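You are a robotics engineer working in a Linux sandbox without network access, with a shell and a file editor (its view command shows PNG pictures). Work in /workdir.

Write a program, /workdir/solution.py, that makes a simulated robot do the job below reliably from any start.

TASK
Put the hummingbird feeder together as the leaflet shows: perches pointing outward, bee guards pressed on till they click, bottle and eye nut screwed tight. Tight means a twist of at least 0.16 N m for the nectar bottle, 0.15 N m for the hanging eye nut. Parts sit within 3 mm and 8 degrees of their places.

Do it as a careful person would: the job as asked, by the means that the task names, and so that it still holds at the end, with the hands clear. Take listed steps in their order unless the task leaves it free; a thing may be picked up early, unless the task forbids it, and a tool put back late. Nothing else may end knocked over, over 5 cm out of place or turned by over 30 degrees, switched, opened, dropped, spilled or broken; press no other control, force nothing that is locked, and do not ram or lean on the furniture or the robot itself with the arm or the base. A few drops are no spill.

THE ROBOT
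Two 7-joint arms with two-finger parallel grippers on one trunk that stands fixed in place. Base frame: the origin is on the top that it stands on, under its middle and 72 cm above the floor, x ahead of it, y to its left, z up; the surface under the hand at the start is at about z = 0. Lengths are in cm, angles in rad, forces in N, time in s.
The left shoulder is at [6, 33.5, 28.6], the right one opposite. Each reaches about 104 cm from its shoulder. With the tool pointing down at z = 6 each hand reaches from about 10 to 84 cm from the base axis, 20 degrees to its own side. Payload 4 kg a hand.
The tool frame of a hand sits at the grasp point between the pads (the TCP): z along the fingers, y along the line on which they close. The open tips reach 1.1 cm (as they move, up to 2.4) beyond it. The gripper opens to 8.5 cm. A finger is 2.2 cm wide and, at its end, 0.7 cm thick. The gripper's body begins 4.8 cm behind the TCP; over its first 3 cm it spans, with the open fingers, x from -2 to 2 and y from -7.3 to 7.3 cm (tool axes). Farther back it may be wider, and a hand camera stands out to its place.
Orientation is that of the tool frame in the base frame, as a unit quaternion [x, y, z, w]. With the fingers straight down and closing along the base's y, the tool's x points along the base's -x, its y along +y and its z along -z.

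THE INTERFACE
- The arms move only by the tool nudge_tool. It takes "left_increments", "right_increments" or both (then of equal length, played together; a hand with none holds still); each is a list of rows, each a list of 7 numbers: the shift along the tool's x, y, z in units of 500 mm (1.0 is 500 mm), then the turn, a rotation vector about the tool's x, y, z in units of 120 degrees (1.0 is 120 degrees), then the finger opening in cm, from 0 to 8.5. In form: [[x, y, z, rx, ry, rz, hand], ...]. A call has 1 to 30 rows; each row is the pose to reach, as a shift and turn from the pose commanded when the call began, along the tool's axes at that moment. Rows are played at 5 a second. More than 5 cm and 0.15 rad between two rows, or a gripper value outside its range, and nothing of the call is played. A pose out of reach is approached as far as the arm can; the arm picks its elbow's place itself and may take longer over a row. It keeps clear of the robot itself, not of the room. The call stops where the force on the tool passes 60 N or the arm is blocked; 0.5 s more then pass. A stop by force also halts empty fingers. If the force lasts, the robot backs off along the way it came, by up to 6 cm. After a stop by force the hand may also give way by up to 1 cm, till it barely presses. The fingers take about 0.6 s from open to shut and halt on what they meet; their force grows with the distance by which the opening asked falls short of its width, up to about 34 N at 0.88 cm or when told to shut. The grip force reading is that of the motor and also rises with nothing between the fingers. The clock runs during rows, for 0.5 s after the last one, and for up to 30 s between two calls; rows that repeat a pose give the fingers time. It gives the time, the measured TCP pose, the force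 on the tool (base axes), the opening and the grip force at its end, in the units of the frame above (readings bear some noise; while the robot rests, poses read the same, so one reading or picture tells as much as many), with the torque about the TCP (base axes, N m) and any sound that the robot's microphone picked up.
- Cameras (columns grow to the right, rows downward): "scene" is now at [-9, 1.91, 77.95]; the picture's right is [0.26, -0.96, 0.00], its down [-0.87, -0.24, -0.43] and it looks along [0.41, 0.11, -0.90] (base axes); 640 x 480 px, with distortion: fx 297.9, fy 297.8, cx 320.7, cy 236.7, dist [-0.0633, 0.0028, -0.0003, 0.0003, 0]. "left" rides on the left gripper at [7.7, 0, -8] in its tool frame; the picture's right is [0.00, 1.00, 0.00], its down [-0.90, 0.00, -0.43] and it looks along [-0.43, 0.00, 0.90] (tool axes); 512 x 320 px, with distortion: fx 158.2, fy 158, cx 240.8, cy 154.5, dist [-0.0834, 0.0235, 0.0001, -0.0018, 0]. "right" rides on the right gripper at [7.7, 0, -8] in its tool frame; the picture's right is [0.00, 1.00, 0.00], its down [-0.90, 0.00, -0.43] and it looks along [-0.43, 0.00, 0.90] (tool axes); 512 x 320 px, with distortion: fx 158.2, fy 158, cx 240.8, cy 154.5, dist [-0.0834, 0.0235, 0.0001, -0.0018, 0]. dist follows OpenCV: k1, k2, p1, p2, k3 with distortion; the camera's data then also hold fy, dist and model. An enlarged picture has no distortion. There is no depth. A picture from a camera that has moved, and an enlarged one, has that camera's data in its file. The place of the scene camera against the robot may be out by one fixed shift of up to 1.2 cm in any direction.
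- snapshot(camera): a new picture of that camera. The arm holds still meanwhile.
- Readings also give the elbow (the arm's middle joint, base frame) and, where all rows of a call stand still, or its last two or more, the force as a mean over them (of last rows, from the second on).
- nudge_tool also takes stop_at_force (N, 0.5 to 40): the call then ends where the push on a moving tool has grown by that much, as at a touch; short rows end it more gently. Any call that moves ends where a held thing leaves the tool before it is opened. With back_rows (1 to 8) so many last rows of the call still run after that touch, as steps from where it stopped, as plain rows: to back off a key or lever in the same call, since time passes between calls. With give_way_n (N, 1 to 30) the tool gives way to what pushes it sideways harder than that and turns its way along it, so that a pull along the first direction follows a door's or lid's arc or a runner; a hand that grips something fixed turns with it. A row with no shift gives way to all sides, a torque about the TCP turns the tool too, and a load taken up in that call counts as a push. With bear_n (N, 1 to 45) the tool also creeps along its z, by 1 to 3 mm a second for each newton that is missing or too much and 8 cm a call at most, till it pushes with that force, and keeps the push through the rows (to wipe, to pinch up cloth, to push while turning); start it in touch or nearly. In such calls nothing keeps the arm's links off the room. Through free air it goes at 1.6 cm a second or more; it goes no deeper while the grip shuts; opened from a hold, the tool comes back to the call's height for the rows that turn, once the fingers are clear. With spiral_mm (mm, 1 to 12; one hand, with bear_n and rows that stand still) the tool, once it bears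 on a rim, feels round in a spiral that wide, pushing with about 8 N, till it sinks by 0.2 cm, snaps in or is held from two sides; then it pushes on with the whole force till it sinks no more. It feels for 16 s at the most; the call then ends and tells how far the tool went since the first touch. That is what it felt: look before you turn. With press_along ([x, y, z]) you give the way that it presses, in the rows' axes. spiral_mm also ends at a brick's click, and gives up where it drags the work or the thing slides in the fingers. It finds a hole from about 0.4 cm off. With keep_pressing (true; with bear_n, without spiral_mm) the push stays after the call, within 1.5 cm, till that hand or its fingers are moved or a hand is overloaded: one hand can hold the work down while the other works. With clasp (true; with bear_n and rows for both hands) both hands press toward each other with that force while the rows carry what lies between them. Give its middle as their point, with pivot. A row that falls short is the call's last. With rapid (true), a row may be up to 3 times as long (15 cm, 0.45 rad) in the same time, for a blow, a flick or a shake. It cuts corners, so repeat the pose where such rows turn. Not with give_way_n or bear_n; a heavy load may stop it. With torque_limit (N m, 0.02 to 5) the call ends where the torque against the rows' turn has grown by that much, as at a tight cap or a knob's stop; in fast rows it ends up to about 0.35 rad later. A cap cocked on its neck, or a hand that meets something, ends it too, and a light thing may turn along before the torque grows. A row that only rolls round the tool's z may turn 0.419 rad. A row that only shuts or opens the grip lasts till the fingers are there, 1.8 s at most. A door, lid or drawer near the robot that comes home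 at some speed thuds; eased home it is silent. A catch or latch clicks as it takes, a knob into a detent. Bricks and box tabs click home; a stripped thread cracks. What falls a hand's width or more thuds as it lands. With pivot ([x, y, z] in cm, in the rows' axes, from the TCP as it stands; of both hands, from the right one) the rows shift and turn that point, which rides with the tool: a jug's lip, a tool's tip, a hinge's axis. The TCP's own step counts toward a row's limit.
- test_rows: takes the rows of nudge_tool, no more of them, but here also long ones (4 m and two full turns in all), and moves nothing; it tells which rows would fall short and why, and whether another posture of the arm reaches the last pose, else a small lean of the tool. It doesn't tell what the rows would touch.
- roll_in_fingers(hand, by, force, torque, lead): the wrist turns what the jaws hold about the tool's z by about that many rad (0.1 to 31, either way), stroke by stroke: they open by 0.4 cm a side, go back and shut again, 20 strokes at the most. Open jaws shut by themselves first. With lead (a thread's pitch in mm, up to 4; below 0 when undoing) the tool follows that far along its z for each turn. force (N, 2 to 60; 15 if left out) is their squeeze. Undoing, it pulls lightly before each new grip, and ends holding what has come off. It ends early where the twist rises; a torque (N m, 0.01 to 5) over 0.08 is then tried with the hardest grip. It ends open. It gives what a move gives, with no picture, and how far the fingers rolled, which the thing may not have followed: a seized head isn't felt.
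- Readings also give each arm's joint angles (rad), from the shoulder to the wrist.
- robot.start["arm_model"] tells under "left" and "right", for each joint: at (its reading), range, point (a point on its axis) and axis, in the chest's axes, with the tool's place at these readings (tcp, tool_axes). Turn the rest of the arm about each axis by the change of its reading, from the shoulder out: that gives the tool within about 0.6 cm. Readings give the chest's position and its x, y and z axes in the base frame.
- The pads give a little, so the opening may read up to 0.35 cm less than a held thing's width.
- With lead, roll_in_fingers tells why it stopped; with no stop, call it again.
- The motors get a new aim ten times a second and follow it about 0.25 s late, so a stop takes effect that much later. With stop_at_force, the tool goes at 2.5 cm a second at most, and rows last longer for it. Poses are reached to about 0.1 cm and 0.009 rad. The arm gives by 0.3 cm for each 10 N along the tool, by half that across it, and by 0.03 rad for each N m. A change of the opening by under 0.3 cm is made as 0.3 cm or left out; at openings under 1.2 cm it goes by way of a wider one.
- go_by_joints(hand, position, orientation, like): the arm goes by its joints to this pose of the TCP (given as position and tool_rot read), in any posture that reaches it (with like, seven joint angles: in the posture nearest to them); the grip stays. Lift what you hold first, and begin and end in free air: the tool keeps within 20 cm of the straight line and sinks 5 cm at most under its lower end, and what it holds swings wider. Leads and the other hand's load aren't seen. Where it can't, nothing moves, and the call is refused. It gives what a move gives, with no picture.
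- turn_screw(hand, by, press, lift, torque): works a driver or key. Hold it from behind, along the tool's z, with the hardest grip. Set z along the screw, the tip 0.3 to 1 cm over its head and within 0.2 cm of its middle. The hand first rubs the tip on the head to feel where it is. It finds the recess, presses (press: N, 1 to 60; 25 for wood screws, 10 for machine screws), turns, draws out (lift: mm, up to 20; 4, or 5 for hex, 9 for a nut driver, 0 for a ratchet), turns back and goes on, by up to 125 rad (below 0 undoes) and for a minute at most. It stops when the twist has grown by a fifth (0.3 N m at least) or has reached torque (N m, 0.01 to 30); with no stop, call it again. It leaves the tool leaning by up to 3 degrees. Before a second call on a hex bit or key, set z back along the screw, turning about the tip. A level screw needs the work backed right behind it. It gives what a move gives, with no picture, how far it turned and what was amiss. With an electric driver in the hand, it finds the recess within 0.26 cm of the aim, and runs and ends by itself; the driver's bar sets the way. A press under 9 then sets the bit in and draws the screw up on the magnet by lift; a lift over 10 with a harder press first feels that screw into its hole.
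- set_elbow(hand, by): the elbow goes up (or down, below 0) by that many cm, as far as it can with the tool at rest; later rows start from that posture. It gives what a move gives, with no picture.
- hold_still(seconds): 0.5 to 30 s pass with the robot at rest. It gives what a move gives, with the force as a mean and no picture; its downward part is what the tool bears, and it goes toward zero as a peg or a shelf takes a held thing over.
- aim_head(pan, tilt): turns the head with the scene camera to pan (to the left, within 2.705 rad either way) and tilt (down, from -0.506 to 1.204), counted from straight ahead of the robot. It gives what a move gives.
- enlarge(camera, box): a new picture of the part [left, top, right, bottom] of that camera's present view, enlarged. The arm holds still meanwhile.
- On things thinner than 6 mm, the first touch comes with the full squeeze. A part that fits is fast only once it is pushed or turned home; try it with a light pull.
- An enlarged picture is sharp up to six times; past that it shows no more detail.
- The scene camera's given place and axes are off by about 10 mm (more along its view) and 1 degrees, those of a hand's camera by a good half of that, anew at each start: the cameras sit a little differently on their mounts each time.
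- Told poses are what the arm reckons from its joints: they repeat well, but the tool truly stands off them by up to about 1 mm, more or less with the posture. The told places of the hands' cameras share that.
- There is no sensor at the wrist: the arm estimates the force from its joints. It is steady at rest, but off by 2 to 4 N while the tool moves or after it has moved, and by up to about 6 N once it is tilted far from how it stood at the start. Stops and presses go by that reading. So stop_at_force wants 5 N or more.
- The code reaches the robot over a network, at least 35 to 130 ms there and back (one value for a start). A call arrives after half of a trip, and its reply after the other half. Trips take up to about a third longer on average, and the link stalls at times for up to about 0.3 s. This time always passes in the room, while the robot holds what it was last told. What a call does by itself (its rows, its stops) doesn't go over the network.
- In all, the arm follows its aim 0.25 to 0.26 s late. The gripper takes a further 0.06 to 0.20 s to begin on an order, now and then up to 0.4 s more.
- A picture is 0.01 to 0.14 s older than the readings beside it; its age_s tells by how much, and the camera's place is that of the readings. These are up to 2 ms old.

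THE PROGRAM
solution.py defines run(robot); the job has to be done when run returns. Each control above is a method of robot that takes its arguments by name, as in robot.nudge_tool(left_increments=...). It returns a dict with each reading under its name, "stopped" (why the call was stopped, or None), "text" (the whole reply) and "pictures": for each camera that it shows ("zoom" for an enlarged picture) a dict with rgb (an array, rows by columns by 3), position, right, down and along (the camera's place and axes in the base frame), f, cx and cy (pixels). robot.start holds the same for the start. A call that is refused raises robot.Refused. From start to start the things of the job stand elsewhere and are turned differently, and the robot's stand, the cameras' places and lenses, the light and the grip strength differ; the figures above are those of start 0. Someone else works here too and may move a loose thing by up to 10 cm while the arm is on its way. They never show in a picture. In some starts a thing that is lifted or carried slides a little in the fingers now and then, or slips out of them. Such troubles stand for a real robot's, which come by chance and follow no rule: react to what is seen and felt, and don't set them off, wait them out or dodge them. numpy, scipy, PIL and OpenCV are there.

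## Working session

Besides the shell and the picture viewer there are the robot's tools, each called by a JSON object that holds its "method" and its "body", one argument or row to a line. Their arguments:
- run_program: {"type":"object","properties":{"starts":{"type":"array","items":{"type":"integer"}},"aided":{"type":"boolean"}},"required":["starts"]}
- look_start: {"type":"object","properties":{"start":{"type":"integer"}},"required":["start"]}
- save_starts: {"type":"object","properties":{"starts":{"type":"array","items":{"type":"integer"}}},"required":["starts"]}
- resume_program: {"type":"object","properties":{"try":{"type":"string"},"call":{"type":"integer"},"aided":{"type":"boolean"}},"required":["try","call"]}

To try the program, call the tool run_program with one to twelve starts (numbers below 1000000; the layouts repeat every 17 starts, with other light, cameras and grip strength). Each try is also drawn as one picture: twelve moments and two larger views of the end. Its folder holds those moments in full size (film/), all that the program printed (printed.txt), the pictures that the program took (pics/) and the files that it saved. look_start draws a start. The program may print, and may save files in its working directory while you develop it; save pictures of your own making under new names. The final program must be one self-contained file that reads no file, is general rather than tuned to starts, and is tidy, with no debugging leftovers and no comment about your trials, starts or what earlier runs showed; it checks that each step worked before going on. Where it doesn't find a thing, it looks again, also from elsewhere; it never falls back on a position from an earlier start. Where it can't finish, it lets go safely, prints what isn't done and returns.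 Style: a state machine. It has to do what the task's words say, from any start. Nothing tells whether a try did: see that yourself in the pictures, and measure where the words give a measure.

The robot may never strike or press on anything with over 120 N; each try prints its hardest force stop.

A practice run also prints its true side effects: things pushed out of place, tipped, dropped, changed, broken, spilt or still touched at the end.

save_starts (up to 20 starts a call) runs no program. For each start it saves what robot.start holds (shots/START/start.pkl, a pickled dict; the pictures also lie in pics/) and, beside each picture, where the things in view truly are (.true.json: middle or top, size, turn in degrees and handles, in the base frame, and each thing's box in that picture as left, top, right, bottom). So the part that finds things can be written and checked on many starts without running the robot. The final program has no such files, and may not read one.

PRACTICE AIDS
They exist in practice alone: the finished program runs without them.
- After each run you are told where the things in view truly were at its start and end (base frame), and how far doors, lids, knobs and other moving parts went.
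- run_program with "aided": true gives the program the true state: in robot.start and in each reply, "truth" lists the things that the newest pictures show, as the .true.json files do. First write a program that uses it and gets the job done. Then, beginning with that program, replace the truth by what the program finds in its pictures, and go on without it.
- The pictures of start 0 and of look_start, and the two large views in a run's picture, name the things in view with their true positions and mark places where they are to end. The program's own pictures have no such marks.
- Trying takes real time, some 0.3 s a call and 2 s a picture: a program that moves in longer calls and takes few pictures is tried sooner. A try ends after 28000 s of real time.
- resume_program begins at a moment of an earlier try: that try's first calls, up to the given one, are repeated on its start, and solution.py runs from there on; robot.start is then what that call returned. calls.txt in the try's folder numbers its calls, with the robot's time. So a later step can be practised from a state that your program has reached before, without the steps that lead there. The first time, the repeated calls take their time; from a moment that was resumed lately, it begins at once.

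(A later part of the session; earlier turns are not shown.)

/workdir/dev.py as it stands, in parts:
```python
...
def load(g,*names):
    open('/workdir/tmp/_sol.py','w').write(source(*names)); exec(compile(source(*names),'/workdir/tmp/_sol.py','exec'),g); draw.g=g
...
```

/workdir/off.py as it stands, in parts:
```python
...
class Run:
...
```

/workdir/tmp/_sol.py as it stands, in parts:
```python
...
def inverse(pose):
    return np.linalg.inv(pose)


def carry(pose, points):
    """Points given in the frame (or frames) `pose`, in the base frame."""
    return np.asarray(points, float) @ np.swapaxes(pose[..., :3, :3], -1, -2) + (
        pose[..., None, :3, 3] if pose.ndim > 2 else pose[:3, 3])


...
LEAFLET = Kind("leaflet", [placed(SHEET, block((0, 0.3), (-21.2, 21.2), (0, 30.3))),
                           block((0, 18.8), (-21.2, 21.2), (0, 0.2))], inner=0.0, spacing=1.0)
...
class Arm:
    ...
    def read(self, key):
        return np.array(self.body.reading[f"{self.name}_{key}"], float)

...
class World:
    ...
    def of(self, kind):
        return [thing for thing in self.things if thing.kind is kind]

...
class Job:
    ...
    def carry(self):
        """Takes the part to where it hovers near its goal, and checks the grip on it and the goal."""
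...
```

View /workdir/runs/014_start6/v0494.jpg

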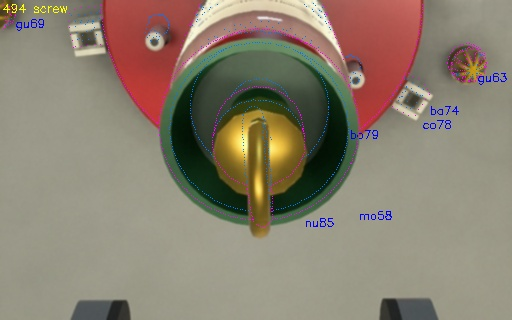

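```bash
cd /workdir && for s in 0 13 2; do echo "=== $s"; grep -v 'None$' runs/014_start$s/log.txt | grep -v 'track_feeder True' | grep -vE ' (slow|F[0-9]+|bear p|shut p|tot) ' | cut -c1-170 | awk '/look bottle/{f=1} f' | head -60; done
```

```text
=== 0
[19] #87 t=202 cpu=63 w=387 look bottle [  1.01 -23.33   2.77] tilt 90 s 0.60
[20] #90 t=208 cpu=65 w=399 make_plan bottle [  1.35 -23.32   2.75] tilt 90 s 0.72
   transfer left seat 0 0 4.33 lean 50>40 w 5.55 open 7.3 7.3 to [28.41 17.23  2.12] tilt 0
[21] #90 t=208 cpu=69 w=403 pick 
   94 track True [-0.15  0.01 -0.18  0.25 -1.26 -0.23] z -0.06 s 0.66
[22] #98 t=236 cpu=70 w=449 carry 
   102 measure_load True [ 0.01  0.19 -0.06 -0.1   0.1  -0.18] s 0.61 w 5.61 y 0.13
[23] #103 t=245 cpu=71 w=475 insert 
   106 measure_load True [ 0.18 -0.01 -0.1  -0.1   1.57 -0.39] s 0.70 w 5.55 y 0.15
    local [0.02 0.01 0.02] 0.76 0.75
   108 nudge_tool stopped in row 10 (left hand): the force on the tool changed by as much as was asked; the commanded pose now l 
    rim [-0.49  0.56  1.26]
   111 nudge_tool stopped in row 9 (left hand): the force on the tool changed by as much as was asked; the commanded pose now li 
    touch [0.09 0.03 0.78] rel 0.90
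    bear [0.07 0.01 0.77] rel 0.90
    release at [0.05 0.01 0.78]
   119 seated True [-0.31 -0.17  0.05 -0.4   0.68 -0.  ] s 0.64 seen 0.98
[24] #119 t=264 cpu=73 w=518 screw 
TROUBLE the left arm finds no way to its goal
[25] #124 t=276 cpu=74 w=530 recover 
[26] #124 t=276 cpu=74 w=530 verify 
   127 seated True [ 0.01 -0.01  0.04  0.03  0.14  0.  ] s 0.68 seen 1.00
[27] #127 t=277 cpu=75 w=534 screw 
TROUBLE the left arm finds no way to its goal
[28] #131 t=284 cpu=76 w=539 recover 
[29] #131 t=284 cpu=76 w=539 verify 
   134 seated True [-0.02 -0.01  0.04  0.11  0.27  0.  ] s 0.70 seen 1.00
[30] #134 t=285 cpu=77 w=543 screw 
TROUBLE the left arm finds no way to its goal
[31] #138 t=292 cpu=78 w=549 give_up 
[32] #139 t=296 cpu=78 w=552 end 
=== 13
[23] #107 t=220 cpu=76 w=442 look bottle [ 81.96 -22.58   2.78] tilt 90 s 0.48
[24] #111 t=229 cpu=78 w=458 make_plan bottle [ 81.94 -22.47   2.65] tilt 90 s 0.69
   transfer right seat 0 0 4.06 lean 50>40 w 5.55 open 7.3 7.3 to [48.59 -6.27  2.12] tilt 0
[25] #111 t=229 cpu=82 w=463 pick 
   118 track True [ 0.26 -0.12 -0.09  0.4   0.71  0.14] z -0.11 s 0.62
[26] #122 t=253 cpu=83 w=498 carry 
   126 measure_load True [ 0.22 -0.1   0.09  0.15  1.31 -0.24] s 0.65 w 5.57 y -0.04
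[27] #127 t=263 cpu=84 w=518 insert 
   130 measure_load True [ 0.02 -0.   -0.09  0.22  0.38  0.5 ] s 0.72 w 5.57 y -0.06
    local [0.04 0.04 0.03] 0.71 0.75
   132 nudge_tool stopped in row 11 (right hand): the force on the tool changed by as much as was asked; the commanded pose now  
    rim [-0.38 -0.65  1.04]
   135 nudge_tool stopped in row 11 (right hand): the force on the tool changed by as much as was asked; the commanded pose now  
    touch [0.18 0.02 0.56] rel 0.91
    bear [0.17 0.02 0.56] rel 0.91
    release at [0.18 0.03 0.56]
   143 seated True [ 0.24 -0.16 -0.01 -0.79 -0.72 -0.  ] s 0.68 seen 0.98
[28] #143 t=282 cpu=86 w=546 screw 
   leeway 3.30 3.00
   175 nudge_tool stopped in row 10 (right hand): the torque grew by the amount asked; the commanded pose is now the measured on 
     176 again 0.30 p [48.8  -6.48 15.07] q7 -2.24 F [-2.2 -2.1 10.8] Tz -0.16 w 5.52
   178 nudge_tool stopped in row 3 (right hand): the torque grew by the amount asked; the commanded pose is now the measured one 
     179 again 0.30 p [48.87 -6.42 15.06] q7 -2.80 F [-2.4 -2.  11.1] Tz -0.05 w 5.47
     252 open p [48.94 -6.36 14.55] q7 -2.22 F [1.2 0.7 0.2] Tz -0.06 w 7.61
   255 track_feeder False [0. 0. 0. 0. 0. 0.] s [0.53 0.07]
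   256 track_feeder False [0. 0. 0. 0. 0. 0.] s [0.55 0.17]
   257 seated True [-0.11  0.24  0.01  0.56  0.11 -0.  ] s 0.70 seen 1.00
[29] #257 t=449 cpu=95 w=799 choose 
[30] #257 t=449 cpu=95 w=799 look ant moat [67.86  1.16  0.09] tilt 0 s 0.74
[31] #262 t=460 cpu=97 w=810 make_plan ant moat [67.78  1.1  -0.06] tilt 3 s 0.71
   transfer right seat 0 0 2.06 lean 3>0 w 5.3 open 7.1 7.1 to [49.09 -6.76 15.39] tilt 0
[32] #262 t=460 cpu=99 w=812 pick 
   266 track True [ 0.03  0.02 -0.01  0.32 -0.26 -0.38] z -0.20 s 0.63
[33] #270 t=474 cpu=100 w=824 carry 
   273 measure_load True [ 0.11 -0.13  0.01 -0.23  2.72  0.35] s 0.56 w 5.21 y -0.07
[34] #274 t=478 cpu=101 w=832 insert 
   277 measure_load True [ 0.01  0.   -0.01 -0.09  0.13  0.11] s 0.56 w 5.21 y -0.07
    local [0.09 0.04 0.01] 0.00 0.00
    release at [ 0.09  0.05 -0.27]
[35] #281 t=492 cpu=102 w=848 verify 
   284 seated True [-0.   -0.   -0.08 -0.69  0.33  0.  ] s 0.66 seen 0.90
[36] #284 t=493 cpu=103 w=853 choose 
[37] #284 t=493 cpu=103 w=853 look eye nut [54.6  14.66  1.71] tilt 100 s 0.55
[38] #287 t=498 cpu=104 w=859 choose 
[39] #287 t=498 cpu=104 w=859 search 
[40] #290 t=503 cpu=106 w=864 choose 
[41] #290 t=503 cpu=106 w=864 search 
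[42] #293 t=511 cpu=107 w=872 choose 
[43] #293 t=511 cpu=107 w=872 look eye nut [91.05  0.41  1.47] tilt 108 s 0.77
[44] #297 t=515 cpu=109 w=880 make_plan eye nut [91.01  0.37  1.51] tilt 109 s 0.88
   transfer right aside 0 0 0.18 lean 51>51 w 2.37 open 4.2 4.2 to [ 48.99 -31.62   1.48] tilt 109
[45] #297 t=515 cpu=111 w=882 pick 
   302 track True [ 0.04  0.05  0.01 -0.48 -0.06  0.12] z 0.04 s 0.84
[46] #306 t=535 cpu=111 w=901 carry 
  REFUSED go_by_joints it found no way there; nothing moved
   315 measure_load True [ 0.15 -0.05  0.08 -0.26  0.08  0.15] s 0.89 w 2.33 y -0.07
[47] #315 t=560 cpu=112 w=940 set_down 
[48] #319 t=566 cpu=112 w=948 choose 
[49] #319 t=566 cpu=112 w=948 look eye nut [ 48.96 -31.62   1.48] tilt 109 s 0.89
[50] #324 t=575 cpu=114 w=961 make_plan eye nut [ 48.81 -31.56   1.48] tilt 109 s 0.84
=== 2
[31] #124 t=270 cpu=80 w=514 look bottle [27.67 -0.72  2.54] tilt 89 s 0.59
[32] #127 t=277 cpu=83 w=524 make_plan bottle [27.9 -0.7  2.7] tilt 90 s 0.66
   transfer left seat 0 0 4.58 lean 40>50 w 5.55 open 7.3 7.3 to [36.69 20.48  2.12] tilt 0
[33] #127 t=277 cpu=87 w=528 pick 
   134 track True [-0.11  0.26 -0.13 -0.87 -0.1   0.26] z -0.10 s 0.63
[34] #138 t=304 cpu=88 w=550 carry 
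   142 measure_load True [-0.15  0.01 -0.14 -0.02  0.95  0.01] s 0.57 w 5.57 y 0.03
[35] #143 t=315 cpu=90 w=565 insert 
   146 measure_load True [ 0.   -0.02 -0.02  0.32  0.27 -0.29] s 0.64 w 5.57 y 0.08
    local [ 0.   -0.02  0.06] 0.63 0.78
   148 nudge_tool stopped in row 9 (left hand): the force on the tool changed by as much as was asked; the commanded pose now li 
    rim [ 0.8  -0.16  1.29]
   151 nudge_tool stopped in row 7 (left hand): the force on the tool changed by as much as was asked; the commanded pose now li 
    touch [0.04 0.05 1.31] rel 1.41
    bear [0.04 0.05 1.27] rel 1.37
   153 nudge_tool  {'the left tool went since the first touch': [-0.31, -0.4, -0.48]}
    spiral [0.04 0.05 1.27] -> [-0.27 -0.36  0.79]
    rel 0.89
    release at [-0.28 -0.28  0.8 ]
   160 seated False [ 0.06  0.48 -0.02  1.67 -0.46  0.  ] s 0.58 seen 0.97
[36] #160 t=349 cpu=92 w=610 screw 
   leeway 1.50 4.50
     272 open p [36.49 20.38 14.26] q7 2.00 F [-1.4 -1.   0.2] Tz 0.13 w 7.65
   275 track_feeder False [0. 0. 0. 0. 0. 0.] s [0.39 0.23]
   277 seated True [ 0.11  0.19  0.03  0.38 -0.37 -0.  ] s 0.68 seen 1.00
[37] #277 t=508 cpu=99 w=858 choose 
[38] #277 t=508 cpu=99 w=858 look ant moat [ 16.21 -20.05  -0.  ] tilt 0 s 0.81
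[39] #281 t=514 cpu=100 w=865 make_plan ant moat [ 16.48 -20.11   0.02] tilt 3 s 0.68
   transfer left seat 0 0 1.99 lean 3>0 w 5.3 open 7.1 7.1 to [36.55 20.13 15.4 ] tilt 0
[40] #281 t=514 cpu=102 w=867 pick 
   285 track True [-0.02 -0.01 -0.01 -0.01 -0.08 -0.67] z -0.12 s 0.59
[41] #289 t=526 cpu=102 w=878 carry 
   292 measure_load True [ 0.03  0.06 -0.03 -0.04  2.56  0.1 ] s 0.59 w 5.28 y 0.04
[42] #293 t=543 cpu=104 w=902 insert 
   296 measure_load True [0.   0.   0.   0.01 0.03 0.37] s 0.58 w 5.28 y 0.04
    local [-0.05 -0.    0.01] 0.00 0.00
   298 nudge_tool stopped in row 8 (left hand): the force on the tool changed by as much as was asked; the commanded pose now li 
   299 nudge_tool stopped in row 5 (left hand): it sank and bears again, or is held from two sides; the commanded pose is now th {'the left tool went since the first touc
    spiral [ 0.01 -0.01  2.95] -> [-0.05 -0.08 -0.15]
    release at [-0.05 -0.08 -0.15]
[43] #301 t=558 cpu=105 w=919 verify 
   304 seated True [-0.11  0.11 -0.05  0.12  0.25  0.  ] s 0.62 seen 0.97
[44] #304 t=559 cpu=106 w=923 choose 
[45] #304 t=559 cpu=106 w=923 search 
[46] #307 t=565 cpu=107 w=929 choose 
[47] #307 t=565 cpu=107 w=929 look eye nut [ 31.45 -30.58   1.47] tilt 111 s 0.54
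[48] #311 t=568 cpu=109 w=937 make_plan eye nut [ 31.48 -30.52   1.53] tilt 109 s 0.80
   transfer left aside 0 0 0.25 lean 59>50 w 2.87 open 4.7 4.7 to [35. -3.  0.] tilt 0
[49] #311 t=568 cpu=111 w=939 pick 
TROUBLE the left arm finds no way to its goal
[50] #312 t=572 cpu=111 w=942 recover 
[51] #312 t=572 cpu=111 w=942 choose 
[52] #312 t=572 cpu=111 w=942 look eye nut [ 31.48 -30.52   1.53] tilt 109 s 0.80
[53] #315 t=578 cpu=112 w=949 choose 
[54] #315 t=578 cpu=112 w=949 search 
[55] #318 t=583 cpu=113 w=956 choose 
[56] #318 t=583 cpu=113 w=956 search 
[57] #321 t=587 cpu=115 w=962 choose 
[58] #321 t=587 cpu=115 w=962 resurvey 
[59] #333 t=595 cpu=120 w=990 choose 
```

```bash
cd /workdir && grep -v 'None$' runs/014_start13/log.txt | grep -v 'track_feeder True' | cut -c1-220 | awk '/^\[50\]/{f=1} f' | head -60; echo ======; grep -v 'None$' runs/014_start2/log.txt | grep -v 'track_feeder True' | cut -c1-120 | awk '/^\[59\]/{f=1} f' | grep -v choose | head -50; echo =====; grep -v 'None$' runs/014_start6/log.txt | grep -v 'track_feeder True' | cut -c1-150 | grep -B8 -A12 TROUBLE
```

```text
[50] #324 t=575 cpu=114 w=961 make_plan eye nut [ 48.81 -31.56   1.48] tilt 109 s 0.84
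   transfer left aside 0 0 0.19 lean 69>40 w 2.37 open 4.2 4.2 to [35.   9.   0.7] tilt 0
[51] #324 t=575 cpu=114 w=961 pick 
   331 go_by_joints stopped (left hand): the arm was blocked (upper arm on something outside); the commanded pose is now the measu {'the left upper arm leant on something, up to 61 N': '', 'hardest press of base, trunk o
TROUBLE the left arm was stopped on its way: stopped (left hand): the arm was blocked (upper arm on something outside); the commanded pose is now the measured one
[52] #331 t=597 cpu=115 w=981 recover 
[53] #331 t=597 cpu=115 w=981 choose 
[54] #331 t=597 cpu=115 w=981 look eye nut [ 48.81 -31.56   1.48] tilt 109 s 0.84
   332 go_by_joints  {'hardest press of base, trunk or arm so far': '61 N', 'stops so far': 1}
   333 go_by_joints  {'hardest press of base, trunk or arm so far': '61 N', 'stops so far': 1}
   334 go_by_joints  {'hardest press of base, trunk or arm so far': '61 N', 'stops so far': 1}
   335 hold_still  {'hardest press of base, trunk or arm so far': '61 N', 'stops so far': 1}
   338 go_by_joints  {'hardest press of base, trunk or arm so far': '61 N', 'stops so far': 1}
   339 go_by_joints  {'hardest press of base, trunk or arm so far': '61 N', 'stops so far': 1}
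   340 hold_still  {'hardest press of base, trunk or arm so far': '61 N', 'stops so far': 1}
[55] #341 t=616 cpu=120 w=1013 make_plan eye nut [ 48.68 -31.69   1.35] tilt 110 s 0.71
   transfer right aside 0 0 0.16 lean 60>38 w 2.37 open 4.2 4.2 to [34.7   8.7   0.95] tilt 12
[56] #341 t=616 cpu=120 w=1013 pick 
   342 nudge_tool  {'hardest press of base, trunk or arm so far': '61 N', 'stops so far': 1}
   343 go_by_joints  {'hardest press of base, trunk or arm so far': '61 N', 'stops so far': 1}
   344 go_by_joints  {'hardest press of base, trunk or arm so far': '61 N', 'stops so far': 1}
   345 hold_still  {'hardest press of base, trunk or arm so far': '61 N', 'stops so far': 1}
   346 track True [-0.02 -0.08  0.    1.42 -1.17 -0.39] z -0.10 s 0.84
   347 nudge_tool  {'hardest press of base, trunk or arm so far': '61 N', 'stops so far': 1}
   348 nudge_tool  {'hardest press of base, trunk or arm so far': '61 N', 'stops so far': 1}
   349 nudge_tool  {'hardest press of base, trunk or arm so far': '61 N', 'stops so far': 1}
   350 nudge_tool  {'hardest press of base, trunk or arm so far': '61 N', 'stops so far': 1}
[57] #350 t=641 cpu=121 w=1041 carry 
   351 go_by_joints  {'hardest press of base, trunk or arm so far': '61 N', 'stops so far': 1}
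   352 go_by_joints  {'hardest press of base, trunk or arm so far': '61 N', 'stops so far': 1}
   353 go_by_joints  {'hardest press of base, trunk or arm so far': '61 N', 'stops so far': 1}
   354 hold_still  {'hardest press of base, trunk or arm so far': '61 N', 'stops so far': 1}
   355 measure_load True [-0.   -0.08 -0.12  0.04  0.09 -0.52] s 0.82 w 2.35 y -0.09
[58] #355 t=653 cpu=122 w=1064 set_down 
   356 nudge_tool  {'hardest press of base, trunk or arm so far': '61 N', 'stops so far': 1}
   357 nudge_tool  {'hardest press of base, trunk or arm so far': '61 N', 'stops so far': 1}
   358 nudge_tool  {'hardest press of base, trunk or arm so far': '61 N', 'stops so far': 1}
   359 nudge_tool  {'hardest press of base, trunk or arm so far': '61 N', 'stops so far': 1}
[59] #359 t=659 cpu=122 w=1075 choose 
[60] #359 t=659 cpu=122 w=1075 look eye nut [34.93  8.78  0.  ] tilt 0 s 0.82
   360 go_by_joints  {'hardest press of base, trunk or arm so far': '61 N', 'stops so far': 1}
   361 go_by_joints  {'hardest press of base, trunk or arm so far': '61 N', 'stops so far': 1}
   362 go_by_joints  {'hardest press of base, trunk or arm so far': '61 N', 'stops so far': 1}
   363 hold_still  {'hardest press of base, trunk or arm so far': '61 N', 'stops so far': 1}
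[61] #365 t=672 cpu=125 w=1099 make_plan eye nut [34.31  8.57  0.06] tilt 0 s 0.82
   transfer left seat 0 0 0.14 lean 0>0 w 0.47 open 2.3 2.3 to [48.76 -6.58 17.38] tilt 0
[62] #365 t=672 cpu=126 w=1099 pick 
   366 nudge_tool  {'hardest press of base, trunk or arm so far': '61 N', 'stops so far': 1}
   367 go_by_joints  {'hardest press of base, trunk or arm so far': '61 N', 'stops so far': 1}
   368 go_by_joints  {'hardest press of base, trunk or arm so far': '61 N', 'stops so far': 1}
   369 hold_still  {'hardest press of base, trunk or arm so far': '61 N', 'stops so far': 1}
   370 track True [ 0.06 -0.04  0.01 -0.17 -0.   -0.33] z 0.07 s 0.90
   371 nudge_tool  {'hardest press of base, trunk or arm so far': '61 N', 'stops so far': 1}
   372 nudge_tool  {'hardest press of base, trunk or arm so far': '61 N', 'stops so far': 1}
   373 nudge_tool  {'hardest press of base, trunk or arm so far': '61 N', 'stops so far': 1}
   374 nudge_tool  {'hardest press of base, trunk or arm so far': '61 N', 'stops so far': 1}
[63] #374 t=688 cpu=126 w=1119 carry 
   375 go_by_joints  {'hardest press of base, trunk or arm so far': '61 N', 'stops so far': 1}
   376 go_by_joints stopped (left hand): the held thing left the tool; the commanded pose is now the measured one {'heard': 'thud', 'hardest press of base, trunk or arm so far': '61 N', 'stops so far': 1, 'stopped (left 
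TROUBLE the left arm was stopped on its way: stopped (left hand): the held thing left the tool; the commanded pose is now the measured one
======
[60] #333 t=595 cpu=120 w=990 search 
[62] #337 t=606 cpu=122 w=1006 search 
[64] #340 t=610 cpu=123 w=1012 search 
[66] #343 t=614 cpu=124 w=1019 search 
[68] #346 t=623 cpu=125 w=1031 search 
[70] #349 t=628 cpu=126 w=1039 search 
[72] #353 t=638 cpu=127 w=1052 search 
[74] #357 t=647 cpu=129 w=1064 search 
[76] #361 t=656 cpu=129 w=1077 search 
[78] #364 t=659 cpu=130 w=1084 search 
[80] #368 t=667 cpu=132 w=1095 search 
[82] #372 t=674 cpu=133 w=1104 resurvey 
[84] #384 t=681 cpu=138 w=1133 search 
[86] #388 t=692 cpu=140 w=1146 search 
[88] #391 t=697 cpu=142 w=1153 search 
[90] #396 t=708 cpu=143 w=1166 search 
[92] #401 t=718 cpu=144 w=1178 search 
[94] #406 t=733 cpu=145 w=1195 search 
[96] #411 t=742 cpu=148 w=1207 search 
[98] #418 t=757 cpu=149 w=1226 search 
[100] #424 t=769 cpu=150 w=1242 search 
[102] #429 t=779 cpu=151 w=1256 search 
[104] #432 t=784 cpu=152 w=1264 search 
[106] #438 t=796 cpu=153 w=1279 resurvey 
[108] #451 t=805 cpu=160 w=1314 search 
[110] #454 t=817 cpu=161 w=1328 search 
[112] #459 t=827 cpu=163 w=1341 search 
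[114] #463 t=836 cpu=164 w=1354 look eye nut [22.63  2.68  1.71] tilt 100 s 0.51
[116] #466 t=841 cpu=166 w=1362 search 
[118] #471 t=854 cpu=168 w=1378 search 
[120] #474 t=859 cpu=169 w=1388 search 
[122] #478 t=865 cpu=170 w=1398 search 
[124] #481 t=870 cpu=171 w=1407 search 
[126] #485 t=878 cpu=173 w=1421 search 
[128] #488 t=883 cpu=174 w=1430 search 
[130] #492 t=890 cpu=175 w=1440 search 
[132] #495 t=896 cpu=176 w=1448 resurvey 
[134] #506 t=902 cpu=182 w=1478 search 
[136] #511 t=917 cpu=184 w=1495 search 
[138] #515 t=925 cpu=185 w=1507 search 
[140] #521 t=937 cpu=187 w=1523 search 
[142] #526 t=950 cpu=188 w=1535 search 
[144] #532 t=964 cpu=189 w=1551 search 
[146] #538 t=977 cpu=190 w=1568 search 
[148] #542 t=985 cpu=191 w=1580 search 
[150] #546 t=993 cpu=192 w=1592 search 
[152] #549 t=999 cpu=192 w=1601 search 
[154] #554 t=1008 cpu=194 w=1616 search 
[156] #559 t=1022 cpu=195 w=1635 resurvey 
[158] #570 t=1028 cpu=199 w=1660 search 
=====
[36] #278 t=459 cpu=102 w=804 choose 
[37] #278 t=459 cpu=102 w=804 search 
[38] #281 t=470 cpu=103 w=813 choose 
[39] #281 t=470 cpu=103 w=813 look eye nut [ 45.4  -21.6    1.44] tilt 109 s 0.67
[40] #285 t=473 cpu=105 w=819 make_plan eye nut [ 45.39 -21.62   1.48] tilt 109 s 0.80
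   transfer left aside 0 0 0.16 lean 39>70 w 2.87 open 4.7 4.7 to [47. -0.  0.] tilt 0
[41] #285 t=473 cpu=107 w=821 pick 
   291 track True [ 0.17  0.29  0.12  0.64 -0.67 -0.18] z 0.08 s 0.76
TROUBLE the grip on the eye nut is not as planned
[42] #296 t=494 cpu=107 w=840 recover 
[43] #296 t=494 cpu=107 w=840 choose 
[44] #296 t=494 cpu=107 w=840 look eye nut [ 45.55 -21.33   1.6 ] tilt 110 s 0.76
[45] #301 t=507 cpu=109 w=852 choose 
[46] #301 t=507 cpu=109 w=852 look eye nut [ 47.83 -22.53   1.3 ] tilt 110 s 0.55
[47] #305 t=510 cpu=110 w=859 make_plan eye nut [ 47.79 -22.48   1.48] tilt 109 s 0.83
   transfer left aside 0 0 0.29 lean 50>48 w 2.37 open 4.2 4.2 to [47.    0.42  0.95] tilt 12
[48] #305 t=510 cpu=111 w=860 pick 
   311 track True [ 0.14  0.24  0.    0.54  0.98 -0.05] z 0.02 s 0.75
[49] #315 t=532 cpu=111 w=880 carry 
  REFUSED go_by_joints it found no way there; nothing moved
   320 measure_load True [ 0.15  0.08 -0.05  1.5   0.47  1.14] s 0.88 w 2.38 y 0.11
```

```bash
cd /workdir && cat src/d_kin.py && cat off.py
```

```text
# ---------------------------------------------------------------- kinematics

class Chain:
    """Forward and inverse kinematics of one arm, for many postures at once."""

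    def __init__(self, model, chest):
        self.point = carry(chest, model["point"])
        self.axis = unit(np.array(model["axis"]) @ chest[:3, :3].T)
        axes = Rotation.from_matrix(np.array(model["tool_axes"]).T).as_matrix()
        self.tool = chest @ frame(axes, model["tcp"])
        self.tool, self.point, self.axis = self.forward(-np.array(model["at"]))
        self.low, self.high = np.array(model["range"]).T
        self.high[3] -= 0.07
        self.shoulder = self.point[1]
        self.upper, self.fore = np.diff(self.point[[1, 3, 5], 2])
        self.hand = self.tool[2, 3] - self.point[5, 2]
        self.sense = np.sign(self.axis.sum(axis=1))

    def forward(self, q):
        """Tool pose, joint points and joint axes."""
        q = np.asarray(q, float)
        rot = np.broadcast_to(np.eye(3), q.shape[:-1] + (3, 3))
        pos = np.zeros(q.shape[:-1] + (3,))
        points, axes = [], []
        for k in range(7):
            skew = cross(np.eye(3), self.axis[k])
            value = q[..., k, None, None]
            points.append(rot @ self.point[k] + pos)
            axes.append(rot @ self.axis[k])
            rot = rot @ (np.eye(3) + np.sin(value) * skew + (1 - np.cos(value)) * (skew @ skew))
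            pos = points[-1] - rot @ self.point[k]
        tool = np.zeros(q.shape[:-1] + (4, 4))
        tool[..., :3, :3] = rot @ self.tool[:3, :3]
        tool[..., :3, 3] = rot @ self.tool[:3, 3] + pos
        tool[..., 3, 3] = 1
        return tool, np.stack(points, -2), np.stack(axes, -2)

    def settle(self, q, target, rounds=3):
        """Least-motion steps toward the target, as the arm takes them; also the miss."""
        for last in [False] * rounds + [True]:
            tool, points, axes = self.forward(q)
            twist = 0.5 * sum(cross(tool[..., :3, k], target[..., :3, k]) for k in range(3))
            error = np.concatenate([(target[..., :3, 3] - tool[..., :3, 3]) / 100, twist], -1)
            if last:
                return q, 100 * norm(error[..., :3]) + 20 * norm(twist)
            jac = np.concatenate([cross(axes, tool[..., None, :3, 3] - points) / 100, axes], -1)
            square = np.swapaxes(jac, -1, -2) @ jac + 1e-5 * np.eye(6)
            q = q + np.clip((jac @ np.linalg.solve(square, error[..., None]))[..., 0], -0.4, 0.4)

    def slack(self, q):
        """How far the nearest joint is from its end."""
        return np.minimum(q - self.low, self.high - q).min(axis=-1)

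    def within_reach(self, wrists):
        distance = norm(wrists - self.shoulder)
        return (distance > 25) & (distance < self.upper + self.fore - 0.15)

    def postures(self, targets, swivels=(0.0, 0.45, -0.45, 0.9, -0.9)):
        """Elbow-up postures that reach the targets: the target's index and the joint angles."""
        targets = np.asarray(targets)
        wrist = (targets[:, :3, 3] - self.hand * targets[:, :3, 2] - self.shoulder)[:, None]
        cosine = (norm(wrist) ** 2 - self.upper ** 2 - self.fore ** 2) / (2 * self.upper * self.fore)
        q = np.zeros((len(targets), len(swivels), 7))
        q[..., 2] = swivels
        q[..., 3] = np.arccos(np.clip(cosine, -1, 0.995))
        out = self.fore * np.sin(q[..., 3])
        ahead, aside = out * np.cos(q[..., 2]), out * np.sin(q[..., 2])
        up = self.upper + self.fore * np.cos(q[..., 3])
        rise = np.clip(wrist[..., 2] / np.hypot(ahead, up), -1, 1)
        q[..., 1] = np.arccos(rise) - np.arctan2(ahead, up)
        reach = ahead * np.cos(q[..., 1]) + up * np.sin(q[..., 1])
        q[..., 0] = wrap(np.arctan2(wrist[..., 1], wrist[..., 0]) - np.arctan2(aside, reach))
        index = np.repeat(np.arange(len(targets)), len(swivels))
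        near = cosine[index, 0] < 1.02
        q, index = q.reshape(-1, 7)[near], index[near]
        if not len(q):
            return index, q
        bare = self.forward(q * self.sense)[0][:, :3, :3] @ self.tool[:3, :3].T
        rest = np.swapaxes(bare, 1, 2) @ targets[index, :3, :3] @ self.tool[:3, :3].T
        q[:, 4] = np.arctan2(rest[:, 1, 2], rest[:, 0, 2])
        q[:, 5] = np.arccos(np.clip(rest[:, 2, 2], -1, 1))
        q[:, 6] = np.arctan2(rest[:, 2, 1], -rest[:, 2, 0])
        flipped = wrap(q * [1, 1, 1, 1, 1, -1, 1] + [0, 0, 0, 0, PI, 0, PI])
        q, index = np.vstack([q, flipped]) * self.sense, np.tile(index, 2)
        natural = (self.slack(q) > -0.05) & (np.abs(q[:, 4]) < 2.3)
        q, index = q[natural], index[natural]
        q, miss = self.settle(q, targets[index], 4)
        good = (miss < 0.05) & (self.slack(q) > 0.04)
        return index[good], q[good]

    def follow(self, q, poses):
        """The postures that the arm passes along a list of poses, and whether it manages."""
        path, good = [], True
        for pose in poses:
            after, miss = self.settle(q, pose)
            good = good & (miss < 0.1) & (self.slack(after) > 0.03)
            good = good & (np.abs(after - q).max(axis=-1) < 0.45)
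            q = after
            path.append(q)
        return np.array(path), good



# ---------------------------------------------------------------- the robot's body, as balls (x, y, z, radius)

OPEN = 8.5


def tip_reach(opening):
    """How far the finger tips stand beyond the tool point."""
    return np.sqrt(5.715 ** 2 - (opening / 2 - 0.55) ** 2) - 3.27


def beads(start, end, radius, count):
    return [(*point, radius) for point in np.linspace(start, end, count)]


def finger_balls(opening):
    """Both fingers' last 4 cm, in the tool frame."""
    y, z = opening / 2, tip_reach(opening)
    one = [ball for back in (0.36, 0.9, 1.45) for ball in beads((-0.77, y + 0.36, z - back), (0.77, y + 0.36, z - back), 0.41, 4)]
    one += [(x, y + 0.65, z - back, 0.72) for x in (-0.55, 0.55) for back in (2.2, 3.0)]
    return np.vstack([one, np.multiply(one, (1, -1, 1, 1))])


@functools.lru_cache(None)
def hand_balls(opening):
    """The hand with its fingers and cameras, in the tool frame."""
    y, z, shut = opening / 2, tip_reach(opening), 1 - opening / OPEN
    knuckle, elbow = np.array([0, y + 2.4, z - 5.2]), np.array([0, 6.2 - 0.7 * shut, -8.7 + 2.3 * shut])
    one = [(x, y + 1.0, z - 4.2, 1.1) for x in (-0.95, 0.95)] + beads(knuckle, elbow, 1.45, 3)
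    one += [(x, y / 2 + 1.1, z / 2 - 6.1, 1.4) for x in (-0.95, 0.95)] + [(0, 1.6, -8.9, 3.3)]
    one += [(-4.0, 1.0, -10.8, 2.2), (-4.0, 1.0, -13.8, 2.2), (5.9, 3.2, -15.8, 2.5)]
    middle = [(0, 0, -11.6, 4.6), (0, 0, -15.5, 4.6), (5.9, 0, -15.8, 2.5), (5.3, 0, -10.8, 1.6), (8.4, 0, -9.6, 2.5)]
    return np.vstack([finger_balls(opening), one, np.multiply(one, (1, -1, 1, 1)), middle])


@functools.lru_cache(None)
def hand_screens(opening):
    """Solids that stand for the hand where its own camera sees it, in the tool frame."""
    y, z = opening / 2, tip_reach(opening)
    sideways = frame(np.column_stack([Y, Z, X]))
    links = [([(y + 0.75, z - 0.9), (y + 0.3, z - 0.9), (y + 0.3, z - 4.6), (y + 1.45, z - 4.6), (y + 1.4, z - 2.0)], 1.15),
             ([(y + 1.4, z - 3.5), (y, z - 3.8), (0.6 * y, -8), (7.4, -8), (y + 3.2, z - 4.7)], 1.2),
             ([(y + 1.4, z - 3.9), (y, z - 3.9), (0.6, -7.8), (2.1, -7.8)], 2.0)]
    meshes = [block((-1.13, 1.13), (y - 0.03, y + 0.75), (z - 3.8, z + 0.03))]
    meshes += [placed(sideways, prism(outline, -half, half)) for outline, half in links]
    meshes += [placed(turn(Z * PI), mesh) for mesh in meshes] + [block((-3.2, 3.2), (-2.5, 2.5), (-8, -6.2))]
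    return [Solid(mesh, spacing=20) for mesh in meshes]


def moved_balls(poses, balls):
    centres = carry(poses, balls[:, :3])
    return np.concatenate([centres, np.broadcast_to(balls[:, 3:], (*centres.shape[:-1], 1))], -1)


def link_balls(points):
    """The upper arm, the forearm and the wrist, from the joint points."""
    shoulder, elbow, wrist, flange = (points[..., k, None, :] for k in (1, 3, 5, 6))
    links = [(shoulder, elbow, np.linspace(0.35, 1, 6), 6.6), (elbow, wrist, np.linspace(0.2, 1, 6), 5.4),
             (wrist, flange, np.array([0.5, 1.0]), 4.6)]
    return np.concatenate([np.concatenate([start + (end - start) * shares[:, None],
                                           np.full((*points.shape[:-2], len(shares), 1), radius)], -1)
                           for start, end, shares, radius in links], -2)


def column_balls(chain):
    """An arm's fixed foot and its shoulder."""
    x, y, z = chain.shoulder
    return np.array(beads((x, y, 0), (x, y, 18), 4.85, 10) + beads((x - 3.5, y, 1), (x - 3.5, y, 7), 3.0, 3)
                    + [(x, y, z - 5, 5.8), (x, y, z + 1, 6.4)])


MAST = np.array([(0, 0, 0.5, 5.3), (0, 0, 3.5, 5.3), (0, 0, 7, 4.8), (-8, 0, 10, 4.0), (-12, 0, 78, 9.0)]
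                + beads((-5, 0, 10.5), (4.8, 0, 10.5), 3.4, 5) + beads((0, 0, 12), (-16.5, 0, 76), 2.6, 24))
"""Offline access to dev runs: exec(open('off.py').read())"""
from dev import *
exec(compile(source()+open('/workdir/tmp/devtail.py').read(),'/workdir/tmp/_sol.py','exec'),globals()); open('/workdir/tmp/_sol.py','w').write(source()+open('/workdir/tmp/devtail.py').read()); draw.g=globals()
D.out=sys.stdout; D.draw=False
class Run:
    def __init__(s,name):
        s.dir=glob.glob(f'/workdir/runs/{name}*')[0]; s.log,s.cps=pickle.load(open(s.dir+'/log.pkl','rb'))
        s.calls={n:(nm,k,r) for n,nm,k,r in s.log if not isinstance(r,str)}
        s.files=sorted(glob.glob(s.dir+'/pics/*zoom.png')); s.shots=[n for n,(nm,k,r) in s.calls.items() if nm=='enlarge']
    def job(s,n):
        return loads([c for c in s.cps if c[0]<n][-1][2])
    def cp(s,k): return loads(s.cps[k][2])
    def reading(s,n):
        d={}
        for m in range(max(n-4,min(s.calls)),n+1): d.update(s.calls[m][2])
        return d
    def view(s,n,job=None):
        job=job or s.job(n); nm,k,r=s.calls[n]; p=dict(r['pictures']['zoom']); f=s.files[s.shots.index(n)]
        assert abs(json.load(open(f[:-4]+'.json'))['f']-p['f'])<1,'index'
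        p['rgb']=cv2.imread(f)[:,:,::-1]; job.body.reading.update(s.reading(n))
        arm=job.body.arms[HANDS.index(k['camera'])]; job.body.enlarge=lambda *a:p
        return arm.photograph(np.zeros(3),1),arm
```

```bash
cd /workdir && cat > tmp/t1.py <<'EOF'
exec(open('off.py').read())
np.set_printoptions(precision=2,suppress=True,linewidth=170)
R=Run('014_start13')
for n in range(323,335):
    nm,k,r=R.calls[n]; print(n,nm,k.get('hand'),np.array(k.get('like',[])),r.get('stopped') and 'STOP'); 
    print('     L',np.array(r['left_joint angles']),r['left_elbow'],r['left_position'],' R',np.array(r['right_joint angles'])) if 'left_elbow' in r else 0
job=R.job(331); w=job.world
print(w.table.pose,w.wall)
for arm in job.body.arms: print(arm.name, carry(inverse(w.table.pose),arm.chain.shoulder))
r=R.calls[331][2]; print(carry(inverse(w.table.pose),np.array(r['left_elbow'])), r['text'][:1500])
print(w.of(LEAFLET)[0].pose)
EOF
OMP_NUM_THREADS=1 python tmp/t1.py; grep -n thud runs/014_start2/log.txt | cut -c1-200; cat tmp/devtail.py | head -80
```

```text
323 enlarge None [] None
324 enlarge None [] None
325 nudge_tool None [] None
     L [ 0.01 -0.1   0.01  1.   -0.    1.5   0.2 ] [1.91, 33.61, 70.49] [47.33, 32.87, 67.19]  R [-0.28  0.45  0.59  2.02  2.24 -1.19 -0.69]
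326 go_by_joints right [-0.3   0.12  0.45  1.83  1.82 -0.75 -0.71] None
     L [ 0.01 -0.1   0.01  1.   -0.    1.5   0.2 ] [1.91, 33.61, 70.49] [47.34, 32.87, 67.18]  R [-0.27  0.12  0.49  1.83  1.82 -0.76 -0.71]
327 go_by_joints right [-0.32 -0.22  0.32  1.64  1.39 -0.31 -0.72] None
     L [ 0.01 -0.1   0.01  1.   -0.    1.5   0.2 ] [1.91, 33.61, 70.49] [47.33, 32.87, 67.18]  R [-0.3  -0.22  0.34  1.64  1.41 -0.31 -0.73]
328 go_by_joints right [-0.16 -0.16  0.16  1.32  0.7   0.59 -0.71] None
     L [ 0.01 -0.1   0.01  1.   -0.    1.5   0.2 ] [1.91, 33.61, 70.49] [47.33, 32.87, 67.18]  R [-0.13 -0.16  0.18  1.33  0.73  0.59 -0.73]
329 go_by_joints right [ 0.   -0.1   0.    1.    0.    1.5  -0.69] None
     L [ 0.01 -0.1   0.01  1.   -0.    1.5   0.2 ] [1.91, 33.61, 70.49] [47.33, 32.87, 67.18]  R [ 0.04 -0.1   0.04  1.    0.    1.5  -0.69]
330 go_by_joints left [ 0.25  0.7   0.01  0.8  -0.63  1.45  1.21] None
     L [ 0.23  0.71 -0.05  0.8  -0.59  1.44  1.19] [32.71, 27.29, 60.61] [63.45, -0.41, 38.16]  R [ 0.04 -0.1   0.04  1.    0.    1.5  -0.69]
331 go_by_joints left [ 0.5   1.51  0.01  0.61 -1.26  1.4   2.21] STOP
     L [ 0.47  1.45 -0.06  0.59 -1.16  1.39  2.14] [43.49, 14.5, 33.49] [53.71, -24.93, 7.51]  R [ 0.04 -0.1   0.04  1.    0.    1.5  -0.69]
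332 go_by_joints left [ 0.24  0.68 -0.03  0.8  -0.58  1.44  2.14] None
     L [ 0.23  0.68 -0.04  0.8  -0.58  1.44  2.14] [31.82, 27.49, 61.4] [63.51, 0.34, 39.66]  R [ 0.04 -0.1   0.04  1.    0.    1.5  -0.69]
333 go_by_joints left [ 0.   -0.1   0.    1.    0.    1.5   2.14] None
     L [ 0.1  -0.1   0.08  1.    0.02  1.5   2.13] [1.7, 34.0, 70.39] [47.26, 32.89, 67.16]  R [ 0.04 -0.1   0.04  1.    0.    1.5  -0.69]
334 go_by_joints right [ 0.01  0.55  0.    1.6  -0.1   1.14 -0.48] None
     L [ 0.1  -0.1   0.08  1.    0.02  1.5   2.13] [1.8, 33.99, 70.39] [47.3, 32.88, 67.13]  R [ 0.01  0.55  0.01  1.6  -0.1   1.14 -0.47]
[[ 1.    0.   -0.   46.99]
 [-0.    1.    0.    1.51]
 [ 0.   -0.    1.    0.04]
 [ 0.    0.    0.    1.  ]] 41.5
left [-41.02  31.87  28.65]
right [-40.79 -35.2   28.64]
[-3.44 12.97 33.46] time: 596.9
left_position: [53.71, -24.93, 7.51]
left_tool_rot: [-0.377, 0.739, -0.315, -0.461]
left_contact_force: [-1.0, -0.5, 1.9]
left_ft_torque: [0.09, 0.0, -0.02]
left_grip_width: 4.2
left_grasp_force: 0.0
left_joint angles: [0.473, 1.454, -0.061, 0.595, -1.162, 1.389, 2.143]
left_elbow: [43.49, 14.5, 33.49]
right_position: [47.32, -32.87, 67.18]
right_tool_rot: [0.878, -0.313, 0.341, -0.124]
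right_contact_force: [0.3, -0.6, -1.4]
right_ft_torque: [0.03, -0.36, 0.06]
right_grip_width: 4.15
right_grasp_force: 0.1
right_joint angles: [0.045, -0.103, 0.04, 1.005, 0.002, 1.496, -0.689]
right_elbow: [1.7, -33.69, 70.4]
the left upper arm leant on something, up to 61 N
chest position: [-0.02, -0.01, 28.57]
chest axes: [[1.0, 0.0, 0.0002], [0.0, 1.0, 0.0], [-0.0002, 0.0, 1.0]]
head pan, tilt: [0.051, 1.15]
hardest press of base, trunk or arm so far: 61 N
stops so far: 1
stopped (left hand): the arm was blocked (upper arm on something outside); the commanded pose is now the measured one
[[-0.13 -0.99 -0.   41.73]
 [ 0.99 -0.13  0.   21.21]
 [-0.   -0.    1.    0.04]
 [ 0.    0.    0.    1.  ]]
37:   109 nudge_tool  {'heard': 'thud'}


# ================================================================ DEV HARNESS
import time, pickle, io, sys, traceback, base64, zlib
np.set_printoptions(precision=2,suppress=True,linewidth=200)
KINDS={k.name:k for k in (*BY_SIZE,BASIN,LEAFLET,TABLE)}
class Pk(pickle.Pickler):
    def persistent_id(s,o):
        if isinstance(o,Kind): return ('kind',o.name)
        if isinstance(o,Step): return ('step',o.kind.name)
        if isinstance(o,Solid):
            for k in KINDS.values():
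                if k.solid is o: return ('solid',k.name)
        if isinstance(o,(Spy,View)): return ('none',0)
        if isinstance(o,type) and o.__name__ in ('Job','Body','Arm','World','Pilot','Thing','Eye','Chain','Plan','Goal','Visit'): return ('cls',o.__name__)
class Up(pickle.Unpickler):
    def persistent_load(s,p):
        t,n=p
        return {'kind':lambda:KINDS[n],'solid':lambda:KINDS[n].solid,'step':lambda:[x for x in STEPS if x.kind.name==n][0],'none':lambda:None,'cls':lambda:globals()[n]}[t]()
def dumps(job):
    job.body.reading={k:v for k,v in job.body.reading.items() if k not in('pictures','arm_model','truth')}
    f=io.BytesIO(); Pk(f).dump(job); return f.getvalue()
def loads(b): return Up(io.BytesIO(b)).load()
class D: t0=time.time(); job=None; pending=[]; out=None; n=0; log=[]; cps=[]; draw=True
def say(*a):
    print(*[f'{x:.2f}' if isinstance(x,(float,np.floating)) else x for x in a],file=D.out); D.out.flush()
def overlay(view,things):
    im=view.rgb[:,:,::-1].clip(0,255).astype(np.uint8).copy()
    for b in things:
        if view.local(b.middle)[2]<2 or not view.shows(view.project(b.middle),-b.solid.radius*view.scale(b.middle)): continue
        o=Outline(view,b,[c for c in things if c is not b],500)
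        if not len(o.points): continue
        px=o.locate()[1]
        for (x,y),r in zip(np.rint(px).astype(int),o.rim): im[y,x]=(255,0,255) if r else (255,120,0)
        cv2.putText(im,f'{b.kind.name.split()[-1][:2]}{b.score*100:.0f}',tuple(np.clip(px.max(0),10,view.size-[35,3]).astype(int).tolist()),0,.38,(255,0,0),1)
    return im
def flush():
    while D.pending and D.draw:
        n,v=D.pending.pop(0); j=D.job
        try:
            im=overlay(v,j.world.all_but()+[a.load for a in j.body.arms if a.load]+([j.world.table] if j.world.table and not v.screens else []))
            cv2.putText(im,f'{n} {D.state}',(2,12),0,.4,(0,255,255),1); cv2.imwrite(f'v{n:04d}.jpg',im)
        except Exception as e: say('overlay',repr(e))
class Spy:
    def __init__(s,robot): s._r=robot; s.start=robot.start; s.Refused=robot.Refused
    def __getattr__(s,name):
        def f(**k):
            flush()
            try: r=getattr(s._r,name)(**k)
            except s.Refused as e:
                say('  REFUSED',name,str(e)[:300]); D.log.append((D.n,name,k,str(e))); raise
            D.n+=1
            D.log.append((D.n,name,k,{a:({c:{x:y for x,y in p.items() if x!='rgb'} for c,p in b.items()} if a=='pictures' else b) for a,b in r.items() if a!='truth'}))
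            extra={a:b for a,b in r.items() if not a.startswith(('left_','right_','left j','right j','chest','head','stopped in')) and a not in('time','text','pictures','stopped','truth')}
            if name!='enlarge' and (r['stopped'] or extra): say('  ',D.n,name,(r['stopped'] or '')[:110],str(extra)[:400] if extra else '')
            return r
        return f
def after(cls,name,fn):
    old=getattr(cls,name)
    def new(*a,**k):
        t=time.process_time(); r=old(*a,**k); fn(r,time.process_time()-t,*a,**k); return r
    setattr(cls,name,new)
def p6(T): return np.r_[T[:3,3],rotvec(T[:3,:3])/DEG]
def att(T): return f'{T[:3,3]} tilt {np.arccos(np.clip(T[2,2],-1,1))/DEG:.0f}'
after(Arm,'photograph',lambda r,t,*a:D.pending.append((D.n,r)))
after(Body,'overview',lambda r,t,*a:D.pending.append((D.n,r)))
after(Pilot,'transfer',lambda r,t,s,arm,part,goal,skip=(),twist=0:say('   transfer',arm.name,'seat' if goal.step else 'aside',len(skip),twist,t,
      r and f'lean {angle(r.pick.tool[:3,2],-Z)/DEG:.0f}>{angle(r.place.tool[:3,2],-Z)/DEG:.0f} w {r.width} open {r.pick.opening:.1f} {r.place.opening:.1f} to {att(r.end)}'))
def wrapd(cls,name,get,label):
    old=getattr(cls,name)
    def new(*a,**k):
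        A=get(*a).copy(); r=old(*a,**k); B=get(*a); say('  ',D.n,name,r,label(A,B,*a)); return r
    setattr(cls,name,new)
dl=lambda A,B:np.r_[B[:3,3]-A[:3,3],rotvec(B[:3,:3]@A[:3,:3].T)/DEG]
wrapd(World,'track',lambda s,v,t,*a:t.pose,lambda A,B,s,v,t,*a:f'{dl(A,B)} z {t.cloud[:,2].min():.2f} s {t.score:.2f}')
after(World,'refit_feeder',lambda r,t,*a:setattr(D,'rf',r[1:]))
wrapd(World,'track_feeder',lambda s,*a:s.basin.pose,lambda A,B,s,*a:f'{dl(A,B)} s {np.array(D.rf)}')
after(World,'refit_feeder',lambda r,t,s,v,o,reach,spread:spread is SLIDING and say('    local',carry(r[0],v.focus[0])-v.focus[0],r[1],r[2]))
def rd(arm,tag):
    say('    ',D.n,tag,'p',arm.pose[:3,3],'q7',arm.q[6],'F',arm.read('contact_force'),'T',np.array2string(arm.read('ft_torque'),precision=3),'w',arm.read('grip_width'))
```

```bash
cd /workdir && python - <<'EOF'
import json,glob
for f in glob.glob('shots/13/pics/*scene*.true.json'):
    for t in json.load(open(f)):
        if 'leaf' in str(t.get('name','')) : print(t)
EOF
ls runs/014_start13/film runs/014_start13/ | head -30; grep -n -i leaflet runs/014_start13/printed.txt | cut -c1-300
```

```text
runs/014_start13/:
calls.txt
film
film.png
log.pkl
log.txt
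pics
printed.txt
solution.py
v0012.jpg
v0016.jpg
v0020.jpg
v0024.jpg
v0028.jpg
v0032.jpg
v0035.jpg
v0038.jpg
v0041.jpg
v0043.jpg
v0045.jpg
v0047.jpg
v0049.jpg
v0052.jpg
v0055.jpg
v0058.jpg
v0061.jpg
v0062.jpg
v0065.jpg
v0069.jpg
v0077.jpgTraceback (most recent call last):
  File "<stdin>", line 4, in <module>
AttributeError: 'str' object has no attribute 'get'
```

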